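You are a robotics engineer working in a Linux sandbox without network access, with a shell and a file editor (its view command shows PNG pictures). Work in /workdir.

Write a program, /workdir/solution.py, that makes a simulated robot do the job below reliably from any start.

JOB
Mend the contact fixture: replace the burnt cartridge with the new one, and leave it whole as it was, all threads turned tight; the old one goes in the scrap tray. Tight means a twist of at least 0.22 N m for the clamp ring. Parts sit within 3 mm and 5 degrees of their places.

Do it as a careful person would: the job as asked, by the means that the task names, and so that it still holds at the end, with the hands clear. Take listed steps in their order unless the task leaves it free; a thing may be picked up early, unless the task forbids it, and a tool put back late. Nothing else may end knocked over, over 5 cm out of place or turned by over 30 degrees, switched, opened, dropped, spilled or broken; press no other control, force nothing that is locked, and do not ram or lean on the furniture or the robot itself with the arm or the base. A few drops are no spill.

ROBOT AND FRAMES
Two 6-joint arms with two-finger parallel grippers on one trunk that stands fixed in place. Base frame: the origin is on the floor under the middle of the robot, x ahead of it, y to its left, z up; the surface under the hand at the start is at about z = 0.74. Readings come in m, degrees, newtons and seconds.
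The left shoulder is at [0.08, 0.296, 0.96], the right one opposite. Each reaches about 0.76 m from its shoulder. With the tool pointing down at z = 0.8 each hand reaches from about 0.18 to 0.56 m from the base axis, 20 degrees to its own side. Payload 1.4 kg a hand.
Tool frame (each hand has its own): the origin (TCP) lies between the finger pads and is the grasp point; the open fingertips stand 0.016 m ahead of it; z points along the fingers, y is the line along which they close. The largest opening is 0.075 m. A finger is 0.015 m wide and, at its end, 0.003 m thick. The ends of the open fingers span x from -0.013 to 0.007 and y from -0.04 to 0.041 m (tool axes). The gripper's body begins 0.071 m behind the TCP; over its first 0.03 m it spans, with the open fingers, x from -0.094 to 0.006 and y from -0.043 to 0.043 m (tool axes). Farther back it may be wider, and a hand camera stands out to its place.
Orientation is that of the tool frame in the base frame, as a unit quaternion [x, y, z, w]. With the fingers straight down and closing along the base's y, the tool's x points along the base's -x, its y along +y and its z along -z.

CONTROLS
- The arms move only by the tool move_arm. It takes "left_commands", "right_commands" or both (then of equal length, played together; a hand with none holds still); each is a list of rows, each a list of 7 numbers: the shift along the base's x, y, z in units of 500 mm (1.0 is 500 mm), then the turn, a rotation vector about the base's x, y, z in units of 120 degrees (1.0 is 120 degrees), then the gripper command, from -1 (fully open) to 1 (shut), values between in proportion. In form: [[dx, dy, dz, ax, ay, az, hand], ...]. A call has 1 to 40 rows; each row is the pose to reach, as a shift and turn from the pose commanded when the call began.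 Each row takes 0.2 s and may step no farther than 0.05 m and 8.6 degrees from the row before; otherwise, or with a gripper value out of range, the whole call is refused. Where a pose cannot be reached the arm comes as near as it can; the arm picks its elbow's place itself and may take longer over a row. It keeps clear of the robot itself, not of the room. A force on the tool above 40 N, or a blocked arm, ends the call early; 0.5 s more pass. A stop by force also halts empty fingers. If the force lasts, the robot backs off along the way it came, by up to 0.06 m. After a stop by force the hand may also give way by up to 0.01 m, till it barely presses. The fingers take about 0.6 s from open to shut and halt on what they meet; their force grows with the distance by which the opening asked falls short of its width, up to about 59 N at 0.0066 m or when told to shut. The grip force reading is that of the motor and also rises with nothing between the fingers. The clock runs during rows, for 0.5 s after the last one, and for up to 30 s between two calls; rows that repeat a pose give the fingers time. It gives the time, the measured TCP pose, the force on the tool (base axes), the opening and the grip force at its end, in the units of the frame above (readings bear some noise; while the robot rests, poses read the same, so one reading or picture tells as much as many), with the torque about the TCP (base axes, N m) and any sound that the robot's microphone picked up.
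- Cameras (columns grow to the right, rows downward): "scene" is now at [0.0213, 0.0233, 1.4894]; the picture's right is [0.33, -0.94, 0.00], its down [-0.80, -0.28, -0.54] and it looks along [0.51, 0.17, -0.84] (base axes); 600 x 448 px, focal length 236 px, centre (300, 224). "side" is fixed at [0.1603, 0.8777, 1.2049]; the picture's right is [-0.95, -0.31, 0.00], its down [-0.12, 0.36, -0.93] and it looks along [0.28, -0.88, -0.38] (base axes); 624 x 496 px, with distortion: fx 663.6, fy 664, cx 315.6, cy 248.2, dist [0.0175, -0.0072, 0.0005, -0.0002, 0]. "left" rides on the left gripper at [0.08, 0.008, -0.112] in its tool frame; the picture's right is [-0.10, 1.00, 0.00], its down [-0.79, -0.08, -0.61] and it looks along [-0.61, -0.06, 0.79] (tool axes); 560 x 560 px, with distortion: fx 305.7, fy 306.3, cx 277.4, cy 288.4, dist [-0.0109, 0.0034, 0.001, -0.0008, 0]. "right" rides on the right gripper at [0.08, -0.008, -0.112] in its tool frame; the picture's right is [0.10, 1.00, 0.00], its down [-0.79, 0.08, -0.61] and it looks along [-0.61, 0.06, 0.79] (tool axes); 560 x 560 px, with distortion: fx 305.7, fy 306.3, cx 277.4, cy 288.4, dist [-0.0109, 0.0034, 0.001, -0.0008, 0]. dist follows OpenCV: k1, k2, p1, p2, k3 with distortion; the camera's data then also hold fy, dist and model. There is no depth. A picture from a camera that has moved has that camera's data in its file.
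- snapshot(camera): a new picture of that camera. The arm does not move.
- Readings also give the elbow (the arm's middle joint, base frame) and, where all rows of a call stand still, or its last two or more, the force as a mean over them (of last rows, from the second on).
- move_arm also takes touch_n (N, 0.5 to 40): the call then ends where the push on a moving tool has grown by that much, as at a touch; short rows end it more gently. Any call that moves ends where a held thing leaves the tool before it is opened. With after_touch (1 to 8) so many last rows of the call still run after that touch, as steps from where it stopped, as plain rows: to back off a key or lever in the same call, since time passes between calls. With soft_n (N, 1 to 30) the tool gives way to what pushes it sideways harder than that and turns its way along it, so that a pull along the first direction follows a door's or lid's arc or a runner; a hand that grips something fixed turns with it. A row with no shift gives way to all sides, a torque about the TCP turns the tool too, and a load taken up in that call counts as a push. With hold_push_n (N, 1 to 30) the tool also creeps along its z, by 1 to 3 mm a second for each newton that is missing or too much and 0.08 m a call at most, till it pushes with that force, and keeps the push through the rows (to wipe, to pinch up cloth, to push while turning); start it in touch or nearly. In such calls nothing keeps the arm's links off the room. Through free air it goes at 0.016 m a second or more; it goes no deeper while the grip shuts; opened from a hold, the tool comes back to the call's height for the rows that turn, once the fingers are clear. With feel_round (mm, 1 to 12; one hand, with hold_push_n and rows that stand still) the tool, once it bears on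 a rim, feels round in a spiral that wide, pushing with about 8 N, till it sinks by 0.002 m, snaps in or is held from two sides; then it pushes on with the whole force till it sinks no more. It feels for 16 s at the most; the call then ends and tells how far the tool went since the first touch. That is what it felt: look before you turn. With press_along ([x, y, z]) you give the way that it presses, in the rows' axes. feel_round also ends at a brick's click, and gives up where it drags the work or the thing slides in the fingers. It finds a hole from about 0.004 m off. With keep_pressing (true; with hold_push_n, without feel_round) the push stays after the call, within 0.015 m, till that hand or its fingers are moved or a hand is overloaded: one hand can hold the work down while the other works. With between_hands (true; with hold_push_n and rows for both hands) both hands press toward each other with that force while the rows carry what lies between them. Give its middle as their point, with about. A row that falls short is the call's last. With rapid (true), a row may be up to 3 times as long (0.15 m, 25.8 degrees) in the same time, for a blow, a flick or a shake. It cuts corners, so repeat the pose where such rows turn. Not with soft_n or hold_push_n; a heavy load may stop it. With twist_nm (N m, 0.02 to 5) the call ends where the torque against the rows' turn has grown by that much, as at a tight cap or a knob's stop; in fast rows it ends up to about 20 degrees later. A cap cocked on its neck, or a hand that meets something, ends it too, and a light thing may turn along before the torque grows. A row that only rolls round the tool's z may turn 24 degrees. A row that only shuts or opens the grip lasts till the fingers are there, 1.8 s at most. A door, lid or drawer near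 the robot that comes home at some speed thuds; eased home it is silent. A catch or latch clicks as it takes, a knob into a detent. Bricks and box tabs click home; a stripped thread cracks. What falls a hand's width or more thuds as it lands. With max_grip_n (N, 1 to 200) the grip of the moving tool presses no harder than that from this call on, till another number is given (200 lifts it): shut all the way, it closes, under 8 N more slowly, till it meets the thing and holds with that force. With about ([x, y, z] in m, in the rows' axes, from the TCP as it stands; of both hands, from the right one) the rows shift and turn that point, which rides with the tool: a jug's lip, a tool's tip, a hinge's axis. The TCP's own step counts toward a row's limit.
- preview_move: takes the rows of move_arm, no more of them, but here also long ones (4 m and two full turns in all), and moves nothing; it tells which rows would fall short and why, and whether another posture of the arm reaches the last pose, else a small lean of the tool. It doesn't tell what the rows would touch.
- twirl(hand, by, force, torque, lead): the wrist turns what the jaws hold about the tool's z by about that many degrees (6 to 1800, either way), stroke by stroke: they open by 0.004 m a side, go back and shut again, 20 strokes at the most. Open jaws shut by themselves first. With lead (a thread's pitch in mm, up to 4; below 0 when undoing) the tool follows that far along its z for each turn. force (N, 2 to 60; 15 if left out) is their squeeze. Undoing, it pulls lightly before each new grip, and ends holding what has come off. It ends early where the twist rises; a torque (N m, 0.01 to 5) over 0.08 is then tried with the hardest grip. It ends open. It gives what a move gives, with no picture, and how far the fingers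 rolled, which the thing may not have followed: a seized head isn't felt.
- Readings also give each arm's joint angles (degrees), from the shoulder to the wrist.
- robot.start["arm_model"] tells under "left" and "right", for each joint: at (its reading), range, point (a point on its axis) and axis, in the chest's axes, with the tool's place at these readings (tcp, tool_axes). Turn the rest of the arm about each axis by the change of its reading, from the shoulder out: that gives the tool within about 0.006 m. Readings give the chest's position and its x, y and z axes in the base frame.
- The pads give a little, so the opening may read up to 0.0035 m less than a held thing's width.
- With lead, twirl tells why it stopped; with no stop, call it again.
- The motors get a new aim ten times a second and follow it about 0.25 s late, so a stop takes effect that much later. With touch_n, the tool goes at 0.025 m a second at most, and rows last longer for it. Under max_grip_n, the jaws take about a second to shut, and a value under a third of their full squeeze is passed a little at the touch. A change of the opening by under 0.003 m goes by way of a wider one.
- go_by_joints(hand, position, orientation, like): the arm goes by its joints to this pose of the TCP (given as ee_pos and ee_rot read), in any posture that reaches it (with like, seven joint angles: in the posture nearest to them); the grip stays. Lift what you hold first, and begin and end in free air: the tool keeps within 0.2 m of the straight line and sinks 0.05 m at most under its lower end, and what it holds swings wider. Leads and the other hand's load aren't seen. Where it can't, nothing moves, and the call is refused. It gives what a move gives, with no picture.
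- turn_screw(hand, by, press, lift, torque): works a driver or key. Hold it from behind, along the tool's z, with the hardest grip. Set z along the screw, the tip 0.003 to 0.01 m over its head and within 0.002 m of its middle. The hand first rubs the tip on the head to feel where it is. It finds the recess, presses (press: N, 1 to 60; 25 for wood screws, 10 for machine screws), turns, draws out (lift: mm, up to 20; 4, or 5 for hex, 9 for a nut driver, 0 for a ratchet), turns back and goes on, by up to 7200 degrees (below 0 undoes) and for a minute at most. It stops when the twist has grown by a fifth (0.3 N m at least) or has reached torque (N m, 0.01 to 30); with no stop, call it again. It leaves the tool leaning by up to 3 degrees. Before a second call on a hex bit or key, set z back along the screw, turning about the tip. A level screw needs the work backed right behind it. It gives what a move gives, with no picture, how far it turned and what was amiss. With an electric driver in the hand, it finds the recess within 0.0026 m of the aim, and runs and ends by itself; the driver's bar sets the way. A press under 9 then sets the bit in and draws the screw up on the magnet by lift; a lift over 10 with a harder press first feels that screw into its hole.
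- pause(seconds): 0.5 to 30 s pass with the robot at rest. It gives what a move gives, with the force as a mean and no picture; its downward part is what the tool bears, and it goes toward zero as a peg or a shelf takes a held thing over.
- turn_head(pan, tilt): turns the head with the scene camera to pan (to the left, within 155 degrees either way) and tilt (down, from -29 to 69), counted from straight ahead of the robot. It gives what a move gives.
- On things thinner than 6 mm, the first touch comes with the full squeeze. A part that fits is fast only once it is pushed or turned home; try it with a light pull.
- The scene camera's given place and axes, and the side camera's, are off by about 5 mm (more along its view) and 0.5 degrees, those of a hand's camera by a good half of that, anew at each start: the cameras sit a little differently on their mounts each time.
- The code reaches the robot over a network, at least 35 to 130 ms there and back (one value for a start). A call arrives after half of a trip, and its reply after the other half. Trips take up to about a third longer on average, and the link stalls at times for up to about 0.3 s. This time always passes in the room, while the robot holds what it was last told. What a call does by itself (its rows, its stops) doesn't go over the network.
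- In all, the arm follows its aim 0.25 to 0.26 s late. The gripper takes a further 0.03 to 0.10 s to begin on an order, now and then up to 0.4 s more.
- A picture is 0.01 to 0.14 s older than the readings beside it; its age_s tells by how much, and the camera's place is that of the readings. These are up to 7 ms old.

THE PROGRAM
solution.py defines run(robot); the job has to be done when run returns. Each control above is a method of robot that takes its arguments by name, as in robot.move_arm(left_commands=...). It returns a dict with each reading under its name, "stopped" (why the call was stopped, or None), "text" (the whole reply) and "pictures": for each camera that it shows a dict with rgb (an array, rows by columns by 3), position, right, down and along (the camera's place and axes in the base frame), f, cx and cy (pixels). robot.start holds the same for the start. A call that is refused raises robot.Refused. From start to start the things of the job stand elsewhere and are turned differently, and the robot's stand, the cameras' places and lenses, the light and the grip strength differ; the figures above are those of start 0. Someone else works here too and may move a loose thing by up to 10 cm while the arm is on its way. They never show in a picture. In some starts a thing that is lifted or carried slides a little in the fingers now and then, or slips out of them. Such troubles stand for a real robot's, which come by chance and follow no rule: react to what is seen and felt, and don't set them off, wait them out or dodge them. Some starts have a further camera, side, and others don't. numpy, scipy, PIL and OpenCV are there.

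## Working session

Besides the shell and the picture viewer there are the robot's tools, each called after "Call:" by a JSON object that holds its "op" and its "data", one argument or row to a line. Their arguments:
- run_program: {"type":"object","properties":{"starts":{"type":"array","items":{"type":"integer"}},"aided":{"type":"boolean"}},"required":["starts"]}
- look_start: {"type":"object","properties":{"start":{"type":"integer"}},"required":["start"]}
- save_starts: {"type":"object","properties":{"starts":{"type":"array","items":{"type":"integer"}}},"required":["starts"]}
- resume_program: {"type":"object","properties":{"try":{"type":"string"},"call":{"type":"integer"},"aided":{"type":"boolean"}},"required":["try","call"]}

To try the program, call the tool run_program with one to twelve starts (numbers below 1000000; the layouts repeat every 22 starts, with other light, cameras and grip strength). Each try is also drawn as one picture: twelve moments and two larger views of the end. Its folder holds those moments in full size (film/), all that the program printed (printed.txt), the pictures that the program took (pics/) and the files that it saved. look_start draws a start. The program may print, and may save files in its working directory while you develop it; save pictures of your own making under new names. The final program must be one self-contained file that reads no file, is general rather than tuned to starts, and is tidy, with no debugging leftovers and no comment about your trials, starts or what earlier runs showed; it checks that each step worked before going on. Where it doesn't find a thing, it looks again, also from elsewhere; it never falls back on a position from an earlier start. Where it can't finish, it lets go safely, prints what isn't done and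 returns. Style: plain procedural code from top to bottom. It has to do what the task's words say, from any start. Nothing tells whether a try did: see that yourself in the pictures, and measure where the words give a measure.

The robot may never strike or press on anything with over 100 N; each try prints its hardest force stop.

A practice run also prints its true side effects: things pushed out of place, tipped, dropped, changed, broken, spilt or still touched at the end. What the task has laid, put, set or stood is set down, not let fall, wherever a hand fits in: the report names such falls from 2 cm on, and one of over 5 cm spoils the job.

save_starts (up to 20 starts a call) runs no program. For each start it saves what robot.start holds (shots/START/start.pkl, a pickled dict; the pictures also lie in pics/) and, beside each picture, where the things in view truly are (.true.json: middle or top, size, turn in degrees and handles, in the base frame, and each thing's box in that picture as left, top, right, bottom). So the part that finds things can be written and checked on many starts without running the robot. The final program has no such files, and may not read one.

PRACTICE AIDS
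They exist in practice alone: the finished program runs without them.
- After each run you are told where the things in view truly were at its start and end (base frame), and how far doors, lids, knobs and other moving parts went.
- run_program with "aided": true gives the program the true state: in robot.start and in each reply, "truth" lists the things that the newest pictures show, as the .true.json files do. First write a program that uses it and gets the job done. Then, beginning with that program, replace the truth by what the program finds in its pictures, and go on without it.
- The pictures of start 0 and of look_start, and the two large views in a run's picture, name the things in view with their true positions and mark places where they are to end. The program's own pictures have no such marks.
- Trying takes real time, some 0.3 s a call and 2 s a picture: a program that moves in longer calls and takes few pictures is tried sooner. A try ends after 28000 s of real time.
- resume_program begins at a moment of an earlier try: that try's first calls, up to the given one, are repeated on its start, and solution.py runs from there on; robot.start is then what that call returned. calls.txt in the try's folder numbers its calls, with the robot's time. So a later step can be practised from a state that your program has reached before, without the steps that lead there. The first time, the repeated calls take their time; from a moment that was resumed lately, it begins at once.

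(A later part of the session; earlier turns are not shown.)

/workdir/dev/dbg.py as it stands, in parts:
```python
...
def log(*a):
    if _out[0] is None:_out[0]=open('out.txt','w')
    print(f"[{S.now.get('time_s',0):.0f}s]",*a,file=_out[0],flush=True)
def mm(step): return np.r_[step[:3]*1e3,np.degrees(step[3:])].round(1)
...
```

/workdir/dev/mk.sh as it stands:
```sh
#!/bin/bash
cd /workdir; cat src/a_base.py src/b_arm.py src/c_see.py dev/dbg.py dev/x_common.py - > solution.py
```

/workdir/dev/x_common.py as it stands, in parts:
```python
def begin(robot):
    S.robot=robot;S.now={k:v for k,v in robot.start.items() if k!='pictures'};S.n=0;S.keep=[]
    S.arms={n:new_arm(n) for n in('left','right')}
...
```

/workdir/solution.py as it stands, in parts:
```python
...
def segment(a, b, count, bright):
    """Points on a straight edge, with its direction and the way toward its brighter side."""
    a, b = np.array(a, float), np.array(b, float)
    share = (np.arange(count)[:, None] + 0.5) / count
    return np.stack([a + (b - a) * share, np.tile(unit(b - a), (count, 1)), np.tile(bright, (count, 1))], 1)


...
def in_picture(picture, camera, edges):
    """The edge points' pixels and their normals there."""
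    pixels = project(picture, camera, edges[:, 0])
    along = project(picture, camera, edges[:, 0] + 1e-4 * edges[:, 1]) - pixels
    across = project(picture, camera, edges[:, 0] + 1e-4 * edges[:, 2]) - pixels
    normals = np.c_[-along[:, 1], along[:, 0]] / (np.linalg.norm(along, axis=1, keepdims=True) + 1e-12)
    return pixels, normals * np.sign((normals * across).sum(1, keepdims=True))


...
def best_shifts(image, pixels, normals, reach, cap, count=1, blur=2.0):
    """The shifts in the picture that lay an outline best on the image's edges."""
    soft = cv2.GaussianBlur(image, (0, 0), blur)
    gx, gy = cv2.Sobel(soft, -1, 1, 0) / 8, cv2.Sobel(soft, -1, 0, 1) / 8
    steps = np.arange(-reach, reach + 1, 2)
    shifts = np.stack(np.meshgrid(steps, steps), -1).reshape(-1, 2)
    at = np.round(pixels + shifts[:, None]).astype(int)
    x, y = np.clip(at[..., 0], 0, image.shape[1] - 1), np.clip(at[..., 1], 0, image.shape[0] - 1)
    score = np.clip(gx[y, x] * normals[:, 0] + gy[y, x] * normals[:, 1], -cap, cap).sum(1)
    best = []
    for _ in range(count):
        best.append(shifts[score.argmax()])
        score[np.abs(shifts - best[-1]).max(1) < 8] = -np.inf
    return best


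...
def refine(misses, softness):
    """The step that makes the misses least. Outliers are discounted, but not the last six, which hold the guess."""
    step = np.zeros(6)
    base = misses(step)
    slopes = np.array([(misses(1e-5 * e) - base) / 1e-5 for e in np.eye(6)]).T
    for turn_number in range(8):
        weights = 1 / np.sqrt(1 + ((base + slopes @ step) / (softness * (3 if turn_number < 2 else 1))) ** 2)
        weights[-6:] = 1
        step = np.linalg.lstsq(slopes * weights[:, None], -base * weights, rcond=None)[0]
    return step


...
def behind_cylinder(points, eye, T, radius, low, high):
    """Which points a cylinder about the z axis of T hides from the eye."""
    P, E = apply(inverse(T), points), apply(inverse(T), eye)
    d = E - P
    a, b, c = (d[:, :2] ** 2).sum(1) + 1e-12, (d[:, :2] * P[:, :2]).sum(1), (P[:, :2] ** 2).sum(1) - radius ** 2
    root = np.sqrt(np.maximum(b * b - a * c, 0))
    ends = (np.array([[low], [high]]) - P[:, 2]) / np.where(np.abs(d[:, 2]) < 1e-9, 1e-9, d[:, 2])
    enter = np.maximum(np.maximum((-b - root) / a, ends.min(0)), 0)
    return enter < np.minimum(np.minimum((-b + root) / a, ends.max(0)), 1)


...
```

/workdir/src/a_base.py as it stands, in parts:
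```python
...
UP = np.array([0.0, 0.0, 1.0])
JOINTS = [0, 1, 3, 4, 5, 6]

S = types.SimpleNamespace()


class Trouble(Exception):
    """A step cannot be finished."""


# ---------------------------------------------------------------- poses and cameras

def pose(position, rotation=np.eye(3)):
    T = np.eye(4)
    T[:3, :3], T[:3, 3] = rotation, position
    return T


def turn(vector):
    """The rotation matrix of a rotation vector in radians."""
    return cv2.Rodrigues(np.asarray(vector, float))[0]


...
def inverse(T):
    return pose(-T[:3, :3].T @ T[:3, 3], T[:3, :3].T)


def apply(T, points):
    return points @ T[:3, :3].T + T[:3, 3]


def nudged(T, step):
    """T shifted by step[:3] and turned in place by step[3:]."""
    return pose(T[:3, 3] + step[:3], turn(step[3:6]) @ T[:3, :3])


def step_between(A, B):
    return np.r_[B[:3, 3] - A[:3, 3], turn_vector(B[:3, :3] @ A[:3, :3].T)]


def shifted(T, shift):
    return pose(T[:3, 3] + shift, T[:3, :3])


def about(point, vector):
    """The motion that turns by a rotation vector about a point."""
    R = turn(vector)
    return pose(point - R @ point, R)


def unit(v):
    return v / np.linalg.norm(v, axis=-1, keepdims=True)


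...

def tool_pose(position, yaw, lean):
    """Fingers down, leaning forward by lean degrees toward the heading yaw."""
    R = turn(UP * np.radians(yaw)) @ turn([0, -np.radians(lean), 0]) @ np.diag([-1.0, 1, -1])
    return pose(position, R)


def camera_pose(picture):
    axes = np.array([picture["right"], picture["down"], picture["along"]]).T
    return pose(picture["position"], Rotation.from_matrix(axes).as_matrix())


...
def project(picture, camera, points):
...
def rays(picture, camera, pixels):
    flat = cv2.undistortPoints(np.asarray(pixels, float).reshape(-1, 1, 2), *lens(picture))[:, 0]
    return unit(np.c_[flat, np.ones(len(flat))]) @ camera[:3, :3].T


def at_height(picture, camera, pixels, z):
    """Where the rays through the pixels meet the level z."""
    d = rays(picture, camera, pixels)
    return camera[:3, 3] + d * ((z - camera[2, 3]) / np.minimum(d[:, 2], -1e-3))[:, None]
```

```bash
cd /workdir; python - <<'E'
s=open('src/a_base.py').read().rstrip()+'\n'
s=s.replace('''class Trouble(Exception):
    """A step cannot be finished."""
''','''class Trouble(Exception):
    """A step cannot be finished."""


class Mishap(Trouble):
    """A step went wrong in a way that another try may mend."""
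''').replace('JOINTS = [0, 1, 3, 4, 5, 6]\n','JOINTS = [0, 1, 3, 4, 5, 6]\nBENCH = 0.74\n')
s=s.replace('''def tool_pose(''','''def bearing(v):
    return np.degrees(np.arctan2(v[1], v[0]))


def apart(a, b):
    """The distance in plan."""
    return np.linalg.norm((a - b)[..., :2], axis=-1)


def tilt(T):
    return np.degrees(np.arccos(np.clip(T[2, 2], -1, 1)))


def over(point, height):
    """The point at this height above the bench."""
    return np.array([point[0], point[1], BENCH + height])


def tool_pose(''')
open('src/a_base.py','w').write(s)
E
cat > src/b_arm.py <<'E'


# ---------------------------------------------------------------- the arms

def read_pose(arm):
    return pose(S.now[arm.name + "_ee_pos"], Rotation.from_quat(S.now[arm.name + "_ee_rot"]).as_matrix())


def read_joints(arm):
    return np.radians(S.now[arm.name + "_joint angles"])[JOINTS]


def opening(arm):
    return S.now[arm.name + "_gripper_width"]


def new_arm(name):
    model, picture = S.now["arm_model"][name], S.robot.start["pictures"][name]
    chest = pose(S.now["chest position"], np.array(S.now["chest axes"]).T)
    arm = types.SimpleNamespace(name=name, side=1 if name == "left" else -1, grip=-1.0, held=None, sightings=[],
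                                errors=np.zeros(9), play=np.zeros(6), sag=np.zeros(6), white=None)
    arm.axes = unit(np.array(model["axis"])[JOINTS]) @ chest[:3, :3].T
    arm.points = apply(chest, np.array(model["point"])[JOINTS])
    arm.rest, arm.limits = np.radians(model["at"])[JOINTS], np.radians(model["range"])[JOINTS]
    arm.rest_pose = chest @ pose(model["tcp"], Rotation.from_matrix(np.array(model["tool_axes"]).T).as_matrix())
    arm.aim = arm.reading = arm.pose = read_pose(arm)
    arm.mount = arm.given_mount = inverse(arm.aim) @ camera_pose(picture)
    return arm


def other(arm):
    return S.left if arm is S.right else S.right


def outward(arm, point):
    """The heading from the shoulder to a point."""
    return bearing(point - arm.points[0])


def forward(arm, q):
    """The tool's pose at these joint angles, and its Jacobian."""
    T, axes, points = np.eye(4), [], []
    for axis, point, angle in zip(arm.axes, arm.points, q - arm.rest):
        axes.append(T[:3, :3] @ axis)
        points.append(apply(T, point))
        T = T @ about(point, axis * angle)
    T = T @ arm.rest_pose
    return T, np.vstack([np.cross(axes, T[:3, 3] - np.array(points)).T, np.array(axes).T])


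def joints_for(arm, T):
    """The joint angles for a pose, and whether they reach it."""
    q = np.array([np.radians(outward(arm, T[:3, 3])) * arm.axes[0][2], 0.6, 1.4, 0.8, np.pi / 2, 0])
    for _ in range(30):
        at, J = forward(arm, q)
        miss = step_between(at, T)
        if np.abs(miss).max() < 2e-5:
            return q, True
        step = np.linalg.solve(J.T @ J + 1e-5 * np.eye(6), J.T @ miss)
        q = np.clip(q + step * min(1, 0.4 / np.abs(step).max()), *arm.limits.T)
    return q, False


def reaches(arm, T):
    """Whether the arm gets to a pose with its elbow bent and room left in each joint."""
    q, reached = joints_for(arm, T)
    return reached and q[2] > np.radians(56) and np.abs(q[:, None] - arm.limits).min() > np.radians(6)


def distortion(arm, q, errors):
    """The motion from the tool's pose as read to its true pose."""
    return pose(errors[6:]) @ forward(arm, q + errors[:6])[0] @ inverse(forward(arm, q)[0])


def note_reading(arm, reading):
    """Keeps the true poses of the tool and of what it holds up to date."""
    arm.reading = reading
    arm.pose = nudged(distortion(arm, read_joints(arm), arm.errors) @ reading, arm.play)
    if arm.held:
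        arm.held.place = arm.pose @ arm.in_hand


def aim_for(arm, T):
    """The pose to command so that the tool truly gets to T."""
    T = nudged(T, -arm.play)
    q = joints_for(arm, shifted(T, -arm.errors[6:]))[0] - arm.errors[:6]
    return nudged(inverse(distortion(arm, q, arm.errors)) @ T, arm.sag)


def learn_errors(arm, truth):
    """Fits the joints' offsets to all sightings; what is left of the newest is the joints' play."""
    q = read_joints(arm)
    unlike = [sighting for sighting in arm.sightings if np.abs(sighting[0] - q).max() > 0.06]
    arm.sightings = unlike[-24:] + [(q, arm.reading, truth)]
    weights = 1 / np.array([0.0015] * 3 + [0.005] * 3)
    prior = 1 / np.array([0.035] * 6 + [0.015, 0.015, 0.008])
    for _ in range(2):
        rows, misses = [np.diag(prior)], [-arm.errors * prior]
        for angles, read, seen in arm.sightings:
            rows.append(np.c_[forward(arm, angles + arm.errors[:6])[1], np.eye(6)[:, :3]] * weights[:, None])
            misses.append(step_between(distortion(arm, angles, arm.errors) @ read, seen) * weights)
        arm.errors = arm.errors + np.linalg.lstsq(np.vstack(rows), np.concatenate(misses), rcond=None)[0]
    arm.play = step_between(distortion(arm, q, arm.errors) @ arm.reading, truth)
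    note_reading(arm, arm.reading)


def eased(count):
    share = np.arange(1, count + 1) / count
    return share - 0.3 * np.sin(2 * np.pi * share) / (2 * np.pi)


def between(A, B, stride=0.025, swing=6.0):
    """Poses from A (left out) to B, eased at both ends."""
    step = step_between(A, B)
    rows = 1.3 * max(np.linalg.norm(step[:3]) / stride, np.degrees(np.linalg.norm(step[3:])) / swing, 0.1)
    return [nudged(A, step * share) for share in eased(int(np.ceil(rows)))]


def shaken(arm, aim):
    """Poses that swing each joint less and less about its place, which frees it from its friction."""
    q, reached = joints_for(arm, aim)
    if not reached:
        return [aim]
    back = inverse(forward(arm, q)[0])
    swing = np.radians([0.5, 0.5, 0.6, 0.7, 0.7, 0.7])
    shares = [1, -0.88, 0.77, -0.67, 0.58, -0.5, 0.42, -0.34, 0.25, -0.15]
    return [forward(arm, q + swing * share)[0] @ back @ aim for share in shares] + [aim]


def send(arm, aims, **options):
    """One call through commanded poses; gives why it was stopped, if it was."""
    steps = [step_between(arm.aim, aim) for aim in aims]
    rows = [[*map(float, s[:3] / 0.5), *map(float, np.degrees(s[3:]) / 120), arm.grip] for s in steps]
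    reply = S.robot.move_arm(**{arm.name + "_commands": rows}, **options)
    S.now.update(reply)
    for each in (S.left, S.right):
        note_reading(each, read_pose(each))
    arm.aim = arm.reading if reply["stopped"] else aims[-1]
    dev_sent(arm, aims, options, reply)  #D
    return reply["stopped"]


def play(arm, aims, **options):
    """Takes the tool through commanded poses, and minds that nothing stops it or slips away."""
    for first in range(0, len(aims), 40):
        stopped = send(arm, aims[first:first + 40], **options)
        if arm.held and opening(arm) < arm.held.width - 0.005:
            raise Mishap(f"the {arm.held.name} slipped out of the fingers")
        if stopped:
            raise Mishap(f"the {arm.name} arm was {stopped}")


def move(arm, *goals, stride=0.025, settle=False):
    """Takes the tool through true poses."""
    aims = [arm.aim]
    for goal in goals:
        aims += between(aims[-1], aim_for(arm, goal), stride)
    play(arm, aims[1:] + (shaken(arm, aims[-1]) if settle else []))
    if settle:
        arm.sag += 0.6 * (np.clip(step_between(arm.reading, arm.aim), -0.012, 0.012) - arm.sag)


def set_jaws(arm, width, force=200):
    arm.grip = float(np.clip(1 - 2 * width / 0.075, -1, 1))
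    for _ in range(3):
        if not send(arm, [arm.aim] * 2, max_grip_n=force):
            return
E
cat > src/c_see.py <<'E'


# ---------------------------------------------------------------- fitting outlines to pictures

def segment(a, b, count, bright):
    """Points on a straight edge, with its direction and the way toward its brighter side."""
    a, b = np.array(a, float), np.array(b, float)
    share = (np.arange(count)[:, None] + 0.5) / count
    return np.stack([a + (b - a) * share, np.tile(unit(b - a), (count, 1)), np.tile(bright, (count, 1))], 1)


def circle(centre, radius, count, brighter=1):
    angle = np.arange(count) * 2 * np.pi / count
    out = np.c_[np.cos(angle), np.sin(angle), 0 * angle]
    return np.stack([centre + radius * out, np.cross(UP, out), out * brighter], 1)


def placed(T, edges):
    return np.stack([apply(T, edges[:, 0]), edges[:, 1] @ T[:3, :3].T, edges[:, 2] @ T[:3, :3].T], 1)


def in_picture(picture, camera, edges):
    """The edge points' pixels and their normals there."""
    pixels = project(picture, camera, edges[:, 0])
    along = project(picture, camera, edges[:, 0] + 1e-4 * edges[:, 1]) - pixels
    across = project(picture, camera, edges[:, 0] + 1e-4 * edges[:, 2]) - pixels
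    normals = np.c_[-along[:, 1], along[:, 0]] / (np.linalg.norm(along, axis=1, keepdims=True) + 1e-12)
    return pixels, normals * np.sign((normals * across).sum(1, keepdims=True))


def sample(image, pixels):
    return map_coordinates(image, [pixels[..., 1], pixels[..., 0]], order=1, mode="nearest")


def find_edges(image, pixels, normals, reach):
    """Where along each normal a grey image rises most or a colour image changes most, and by how much."""
    offsets = np.arange(-reach - 1, reach + 1.01, 0.5)
    at = pixels[:, None] + normals[:, None] * offsets[:, None]
    profile = np.stack([sample(layer, at) for layer in np.moveaxis(np.atleast_3d(image), 2, 0)], -1)
    slope = profile[:, 2:] - profile[:, :-2]
    slope = slope[..., 0] if image.ndim == 2 else np.linalg.norm(slope, axis=2)
    best, row = np.argmax(slope[:, 1:-1], 1) + 1, np.arange(len(pixels))
    before, peak, after = slope[row, best - 1], slope[row, best], slope[row, best + 1]
    fine = np.clip(0.5 * (before - after) / np.minimum(before - 2 * peak + after, -1e-6), -1, 1)
    return pixels + normals * (offsets[best + 1] + 0.5 * fine)[:, None], peak * ((peak >= before) & (peak >= after))


def best_shifts(image, pixels, normals, reach, cap, count=1, blur=2.0):
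    """The shifts in the picture that lay an outline best on the image's edges."""
    soft = cv2.GaussianBlur(image, (0, 0), blur)
    gx, gy = cv2.Sobel(soft, -1, 1, 0) / 8, cv2.Sobel(soft, -1, 0, 1) / 8
    steps = np.arange(-reach, reach + 1, 2)
    shifts = np.stack(np.meshgrid(steps, steps), -1).reshape(-1, 2)
    at = np.round(pixels + shifts[:, None]).astype(int)
    x, y = np.clip(at[..., 0], 0, image.shape[1] - 1), np.clip(at[..., 1], 0, image.shape[0] - 1)
    score = np.clip(gx[y, x] * normals[:, 0] + gy[y, x] * normals[:, 1], -cap, cap).sum(1)
    best = []
    for _ in range(count):
        best.append(shifts[score.argmax()])
        score[np.abs(shifts - best[-1]).max(1) < 8] = -np.inf
    return best


def refine(misses, softness):
    """The step that makes the misses least. Outliers are discounted, but not the last six, which hold the guess."""
    step = np.zeros(6)
    base = misses(step)
    slopes = np.array([(misses(1e-5 * e) - base) / 1e-5 for e in np.eye(6)]).T
    for round_number in range(8):
        weights = 1 / np.sqrt(1 + ((base + slopes @ step) / (softness * (3 if round_number < 2 else 1))) ** 2)
        weights[-6:] = 1
        step = np.linalg.lstsq(slopes * weights[:, None], -base * weights, rcond=None)[0]
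    return step


# ---------------------------------------------------------------- views from the hands

def gripper_hulls(arm):
    """Convex pieces of a gripper in its tool frame: two for each finger, then its body and its camera."""
    half, hulls = opening(arm) / 2, []
    tip = [(0.007, 0, 0.014), (0.007, 0.002, 0.014), (0.0076, 0.005, -0.008), (-0.0085, 0, 0.010), (-0.02, 0, -0.005)]
    root = [(0.0076, 0, -0.01), (0.0076, 0.005, -0.01), (0.0076, 0.027, -0.062), (0.0076, 0, -0.07), (-0.08, 0, -0.07), (-0.02, 0, -0.005)]
    for side in (1, -1):
        hulls += [np.array([(x, side * (half + y), z) for x, y, z in corners]) for corners in (tip, root)]
    box = np.array([(x, y, z) for x in (-1, 1) for y in (-1, 1) for z in (-1, 1)])
    return hulls + [box * [0.05, 0.055, 0.025] + [-0.044, 0, -0.096], box * 0.015 + arm.given_mount[:3, 3]]


def gripper_mask(view):
    """The pixels that a gripper hides, with the picture's border."""
    arm, picture = view.arm, view.picture
    mask = np.zeros(view.rgb.shape[:2], np.uint8)
    own = [apply(arm.pose, hull) for hull in gripper_hulls(arm)[:4]]
    for hull in own + [apply(other(arm).pose, hull) for hull in gripper_hulls(other(arm))]:
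        if apply(inverse(view.camera), hull)[:, 2].min() > 0.02:
            cv2.fillConvexPoly(mask, cv2.convexHull(np.round(project(picture, view.camera, hull)).astype(np.int32)), 1)
    mask[int(project(picture, arm.mount, np.array([0.007, 0, -0.058]))[1]):] = 1
    mask[[0, -1]] = mask[:, [0, -1]] = 1
    return cv2.dilate(mask, np.ones((7, 7), np.uint8)).astype(np.float32)


def new_view(arm):
    reply = S.robot.snapshot(camera=arm.name)
    dev_snapped(reply)  #D
    picture = reply["pictures"][arm.name]
    note_reading(arm, camera_pose(picture) @ inverse(arm.given_mount))
    view = types.SimpleNamespace(arm=arm, picture=picture, camera=arm.pose @ arm.mount, sure=False)
    view.rgb = cv2.GaussianBlur(picture["rgb"].astype(np.float32), (0, 0), 0.6)
    view.mask = gripper_mask(view)
    return view


def behind_cylinder(points, eye, T, radius, low, high):
    """Which points a cylinder about the z axis of T hides from the eye."""
    P, E = apply(inverse(T), points), apply(inverse(T), eye)
    d = E - P
    a, b, c = (d[:, :2] ** 2).sum(1) + 1e-12, (d[:, :2] * P[:, :2]).sum(1), (P[:, :2] ** 2).sum(1) - radius ** 2
    root = np.sqrt(np.maximum(b * b - a * c, 0))
    ends = (np.array([[low], [high]]) - P[:, 2]) / np.where(np.abs(d[:, 2]) < 1e-9, 1e-9, d[:, 2])
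    enter = np.maximum(np.maximum((-b - root) / a, ends.min(0)), 0)
    return enter < np.minimum(np.minimum((-b + root) / a, ends.max(0)), 1)


def in_sight(view, camera, points, without=None):
    """Which points nothing known hides."""
    seen = sample(view.mask, project(view.picture, camera, points)) < 0.1
    cylinders = [(S.fix, 0.0175, 0.033, 0.0493)] + ([(S.fix, 0.026, 0.007, 0.033)] if without else [])
    for part in S.parts:
        if part is not without and part.place is not None:
            cylinders += [(part.place, radius + 0.001, low, high) for radius, low, high in part.solids]
    for cylinder in cylinders:
        seen &= ~behind_cylinder(points, camera[:3, 3], *cylinder)
    return seen


def finger_edges(width):
    edges = []
    for side in (1, -1):
        def y(beyond):
            return side * (width / 2 + beyond)
        edges += [segment((0.0071, y(0.0006), 0.0132), (0.0071, y(0.002), 0.0132), 4, (0, 0, 1)),
                  segment((0.0071, y(0.00174), 0.014), (0.0076, y(0.00424), -0.002), 10, (0, side, 0)),
                  segment((0.0076, y(0.00718), -0.016), (0.0076, y(0.01552), -0.036), 12, (0, side, 0)),
                  segment((-0.0085, y(-0.00046), 0.010), (-0.0337, y(0.00067), -0.02), 12, (0, -side, 0))]
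    return np.vstack(edges)


def fit_mount(view):
    """Where the camera truly sits on the gripper, from the outline of the open fingers, and how well that fits."""
    picture, given = view.picture, view.arm.given_mount
    image, edges = 40 * np.log(view.rgb.mean(2) + 15), finger_edges(opening(view.arm))
    shift = best_shifts(image, *in_picture(picture, given, edges), 22, 2.0)[0]
    mount = shifted(given, -given[:3, :2] @ shift * 0.13 / picture["f"])
    for reach in (8, 5, 3, 2):
        pixels, normals = in_picture(picture, mount, edges)
        found, steep = find_edges(image, pixels, normals, reach)

        def misses(step):
            off = ((project(picture, nudged(mount, step), edges[:, 0]) - found) * normals).sum(1)
            return np.r_[off[steep > 5], step_between(given, nudged(mount, step)) * 100]
        step = refine(misses, reach / 4)
        share = (np.abs(misses(step)[:-6]) < 0.8).sum() / len(edges)
        mount = nudged(mount, step)
    return mount, share


def fixture_edges(view, camera, with_marks):
    """The edge points of the fixture's plate, screws and label that the camera sees."""
    eye, edges = apply(inverse(S.fix), camera[:3, 3]), []
    for sign in (1, -1):
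        x, z = (0.0376, 0) if sign * eye[0] > 0.038 else (0.03787, 0.007)
        edges.append(segment((sign * x, -0.045, z), (sign * x, 0.045, z), 30, (sign, 0, 0)))
        y, z = (0.04764, 0) if sign * eye[1] > 0.048 else (0.04782, 0.007)
        edges.append(segment((-0.035, sign * y, z), (0.035, sign * y, z), 24, (0, sign, 0)))
    if with_marks:
        edges += [circle(np.array([x, y, 0.0089]), 0.004, 12, -1) for x in (-0.027, 0.027) for y in (-0.037, 0.037)]
    low = np.vstack(edges)
    way = low[:, 0] + (eye - low[:, 0]) * np.linspace(0.01, 0.4, 40)[:, None, None]
    edges = [low[~((np.abs(way[..., :2]) < 0.0235).all(2) & (way[..., 2] < 0.034)).any(0)]]
    if with_marks and eye[0] < -0.06:
        x, y, z0, z1 = -0.02208, 0.01925, 0.01303, 0.02811
        edges += [segment((x, -0.018, z0), (x, 0.018, z0), 12, (0, 0, 1)), segment((x, -0.018, z1), (x, 0.018, z1), 12, (0, 0, -1)),
                  segment((x, y, 0.015), (x, y, 0.026), 5, (0, -1, 0)), segment((x, -y, 0.015), (x, -y, 0.026), 5, (0, 1, 0))]
    edges = placed(S.fix, np.vstack(edges))
    return edges[in_sight(view, camera, edges[:, 0])]


def fit_fixture(view, rough):
    """The camera's pose by the fixture's outline, with the number and the share of the edge points that fit."""
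    picture, image, guess = view.picture, view.rgb.mean(2), view.camera
    weights = np.repeat([40, 15] if rough else [200, 80], 3)
    edges, best = fixture_edges(view, guess, False), (guess, 0, 0)
    if len(edges) < 25:
        return best
    pixels, normals = in_picture(picture, guess, edges)
    for shift in best_shifts(np.log(image + 10), pixels, normals, 60 if rough else 16, 0.1, 3, 2.5):
        before, after = rays(picture, guess, [pixels.mean(0), pixels.mean(0) + shift])
        fit = nudged(guess, np.r_[0, 0, 0, np.cross(after, before)])
        for window in (9, 7, 5, 3, 2, 1.5)[0 if rough else 2:]:
            edges = fixture_edges(view, fit, window <= 5)
            at, across = in_picture(picture, fit, edges)
            found, steep = find_edges(image, at, across, window)

            def misses(step):
                off = ((project(picture, nudged(fit, step), edges[:, 0]) - found) * across).sum(1)
                return np.r_[off[steep > 3], step_between(guess, nudged(fit, step)) * weights]
            step = refine(misses, window / 5)
            count = (np.abs(misses(step)[:-6]) < 0.7).sum()
            fit = nudged(fit, step)
        if count > best[1]:
            best = fit, count, count / len(edges)
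        if best[2] > 0.85:
            break
    return best


def look(arm):
    """A new view. Where the fixture shows in it, that tells where the hand truly is."""
    view = new_view(arm)
    camera, count, share = fit_fixture(view, len(arm.sightings) < 3)
    dev_look(view, camera, count, share)  #D
    view.sure = count >= 80 and share > 0.72
    if view.sure:
        view.camera = camera
        learn_errors(arm, camera @ inverse(arm.mount))
        view.mask = gripper_mask(view)
    dev_keep(view)  #D
    return view
E
cat > src/d_parts.py <<'E'


# ---------------------------------------------------------------- the loose things

def blue(rgb):
    return rgb[..., 2] - 1.9 * rgb[..., 0]


def brass(rgb):
    return (rgb[..., 0] + rgb[..., 1]) / 2 - 1.2 * rgb[..., 2]


def red(rgb):
    return rgb[..., 0] - 0.65 * (rgb[..., 1] + rgb[..., 2])


def dark(rgb):
    return -rgb[..., 2]


def new_part(name, colour, tint, **sizes):
    """A round part. Its frame has its origin in the middle of its foot and z along its axis; sizes come in mm.

    solids (radius, from, to) are its body; sides, feet and tops make its outline; marks are circles on its top.
    It is gripped at the height grasp, where it is width wide, and its foot is seat above the bench when it is in place.
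    Its tint covers about patch by patch, at the height patch_height.
    """
    part = types.SimpleNamespace(name=name, colour=colour, tint=tint, place=None, seated=False)
    vars(part).update({key: np.array(size) / 1000 for key, size in sizes.items()})
    part.height, part.radius = part.solids[:, 2].max(), part.solids[:, 0].max()
    return part


def name_things():
    cartridge = dict(solids=[(8, 0, 35), (2, 35, 41)], sides=[(8, 2, 33)], feet=[(7.8, 0.2)], tops=[(7.5, 34.5)], marks=[],
                     grasp=33.5, width=16, seat=34, patch=23, patch_height=18)
    S.old = new_part("burnt cartridge", dark, (0.35, 0.3), **cartridge)
    S.new = new_part("new cartridge", brass, (0.28, 0.78), **cartridge)
    S.barrel = new_part("guide barrel", red, (0.65, 0.06), solids=[(16.5, 0, 3), (12, 3, 48)], sides=[(12, 8, 45)],
                        feet=[(16.5, 0)], tops=[(11.5, 47.5)], marks=[(8.95, 48), (-5.82, 48)],
                        grasp=36, width=24, seat=50, patch=10, patch_height=48)
    S.ring = new_part("clamp ring", blue, (-0.57, -0.53), solids=[(22.4, 0, 17)], sides=[(22.4, 1.5, 15.5)],
                      feet=[(22.1, 0.3)], tops=[(21.9, 16.7)], marks=[(12.8, 17)],
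                      grasp=17, width=44.5, seat=42, patch=38, patch_height=10)
    S.parts = [S.old, S.new, S.barrel, S.ring]
    S.tray = types.SimpleNamespace(name="scrap tray", tint=(1.22, 0.16), size=(0.1, 0.13), height=0.028, floor=0.004, place=None)
    S.holder = types.SimpleNamespace(name="spares holder", tint=(0.83, 0.91), size=(0.042, 0.076), height=0.018, place=None)


def part_edges(view, part, T):
    """The part's edge points in view, and for each whether the part's colour tells its two sides apart."""
    eye = view.camera[:3, 3]
    local = apply(inverse(T), eye)
    toward, distance = unit(local * [1, 1, 0]), np.hypot(*local[:2])
    outline, marks = [], []
    for radius, low, high in part.sides:
        lead = min(radius / distance, 0.99)
        for side in (1, -1):
            out = toward * lead + side * np.cross(UP, toward) * np.sqrt(1 - lead ** 2)
            outline.append(segment(radius * out + UP * low, radius * out + UP * high, int((high - low) / 0.0016), -out))
    for circles, sign in ((part.feet, 1), (part.tops, -1)):
        for radius, z in circles:
            rim = circle(UP * z, radius, int(12 + radius * 1800), -1)
            facing = sign * np.sign(local[2] - z) * (rim[:, 0] @ toward / radius - min(radius / distance, 0.99))
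            outline.append(rim[facing > 0.12])
    for radius, z in part.marks:
        if local[2] > z + 0.25 * distance:
            marks.append(circle(UP * z, abs(radius), int(12 + abs(radius) * 1800), -np.sign(radius)))
    edges = placed(T, np.vstack(outline + marks))
    coloured = (np.arange(len(edges)) < sum(map(len, outline))) != (part is S.barrel)
    seen = in_sight(view, view.camera, edges[:, 0], part)
    for radius, low, high in part.solids:
        seen &= ~behind_cylinder(edges[:, 0], eye, T, radius - 0.0012, low + 0.0008, high - 0.0008)
    return edges[seen], coloured[seen]


def fit_part(views, part, guess, spread, reach=16):
    """The part's pose from a guess that may be off by spread (three shifts, three turns), and how well it fits."""
    weights = 1.5 / np.array(spread)
    images = [part.colour(view.rgb) for view in views]
    rows, shifts = [np.diag(weights[:3])], [np.zeros(3)]
    for view, image in zip(views, images):
        edges, coloured = part_edges(view, part, guess)
        if coloured.sum() >= 10:
            shifts += best_shifts(image, *in_picture(view.picture, view.camera, edges[coloured]), reach, 6.0, 1, 1.2)
            probes = project(view.picture, view.camera, edges[coloured, 0].mean(0) + 1e-3 * np.eye(4)[:, :3])
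            rows.append((probes[:3] - probes[3]).T / 1e-3)
    if len(rows) == 1:
        return guess, 0
    fit = shifted(guess, np.linalg.lstsq(np.vstack(rows), np.concatenate(shifts), rcond=None)[0])
    for window in (6, 4, 2.5, 1.5, 1.5):
        matches, telling, total = [], [], 0
        for view, image in zip(views, images):
            edges, coloured = part_edges(view, part, fit)
            at, across = in_picture(view.picture, view.camera, edges)
            found, steep = find_edges(image, at, across, window)
            changed, strong = find_edges(view.rgb, at, across, window)
            found[~coloured] = changed[~coloured]
            good = np.where(coloured, steep > 5, (strong > 6) & (window < 3))
            matches.append((view, apply(inverse(fit), edges[good, 0]), found[good], across[good]))
            telling.append(coloured[good])
            total += coloured.sum()

        def misses(step):
            moved = nudged(fit, step)
            off = [((project(view.picture, view.camera, apply(moved, points)) - found) * across).sum(1)
                   for view, points, found, across in matches]
            return np.concatenate(off + [step_between(guess, moved) * weights])
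        step = refine(misses, window / 4)
        close = np.abs(misses(step)[:-6]) < 0.8
        fit = nudged(fit, step)
    return fit, (close & np.concatenate(telling)).sum() / max(total, 25)


def tinted(view, tint, tolerance):
    """The pixels of a tint, which is the log of red over green and of green over blue, relative to the mat."""
    logs = np.log((view.rgb + 8) / (view.arm.white + 8))
    off = np.hypot(logs[..., 0] - logs[..., 1] - tint[0], logs[..., 1] - logs[..., 2] - tint[1])
    return ((off < tolerance) & (view.mask == 0)).astype(np.uint8)


def on_bench(point):
    """Whether a point lies in the part of the bench where the hands work."""
    return 0.22 < point[0] < 0.68 and min(apart(point, arm.points[0]) for arm in (S.left, S.right)) < 0.64


def patches(view, part, height):
    """Where patches of the part's tint and size lie if they are this high above the bench."""
    _, _, stats, centres = cv2.connectedComponentsWithStats(tinted(view, part.tint, 0.27))
    points = at_height(view.picture, view.camera, centres, BENCH + height)
    sizes = np.sqrt(stats[:, 4]) * np.linalg.norm(points - view.camera[:3, 3], axis=1) / view.picture["f"] / part.patch
    return [point for point, size in zip(points[1:], sizes[1:]) if 0.4 < size < 1.6 and on_bench(point)]


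def spot_part(view, part):
    """Looks for a part that stands on the bench; tells whether it is there."""
    doubt = 0.0007 if view.sure else 0.0025
    spread, fits = [0.02, 0.02, doubt, 0.02, 0.02, 0.02], []
    for point in patches(view, part, part.patch_height):
        fit, share = fit_part([view], part, pose(over(point, 0)), spread)
        dev_part(view, part, fit, share, "spot")  #D
        if share > 0.55:
            fits.append((share - (0 if part.place is None else apart(fit[:3, 3], part.place[:3, 3])), fit))
    if fits:
        part.place = pose(max(fits, key=lambda scored: scored[0])[1][:3, 3])
    return bool(fits)


def spot_box(view, box):
    """Looks for the tray or the holder; tells whether it is there."""
    mask = cv2.morphologyEx(tinted(view, box.tint, 0.3), cv2.MORPH_CLOSE, np.ones((5, 5), np.uint8))
    pieces = [piece[:, 0] for piece in cv2.findContours(mask, cv2.RETR_EXTERNAL, cv2.CHAIN_APPROX_NONE)[0] if len(piece) > 30]
    pieces = [at_height(view.picture, view.camera, piece, BENCH + box.height / 2) for piece in pieces]
    pieces = sorted((piece for piece in pieces if on_bench(piece.mean(0))), key=lambda piece: -np.ptp(piece, axis=0).sum())
    if not pieces:
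        return False
    outline = np.vstack([piece for piece in pieces if apart(piece.mean(0), pieces[0].mean(0)) < box.size[1]])
    middle, sides, angle = cv2.minAreaRect(outline[:, :2].astype(np.float32))
    excess = np.sort(sides) - box.size
    dev_box(box, middle, excess)  #D
    if excess.min() < -0.012 or excess.max() > 0.05:
        return False
    box.place = pose(over(middle, 0), turn(UP * np.radians(angle + (90 if sides[0] > sides[1] else 0))))
    return True
E
```

```text
(no output)
```

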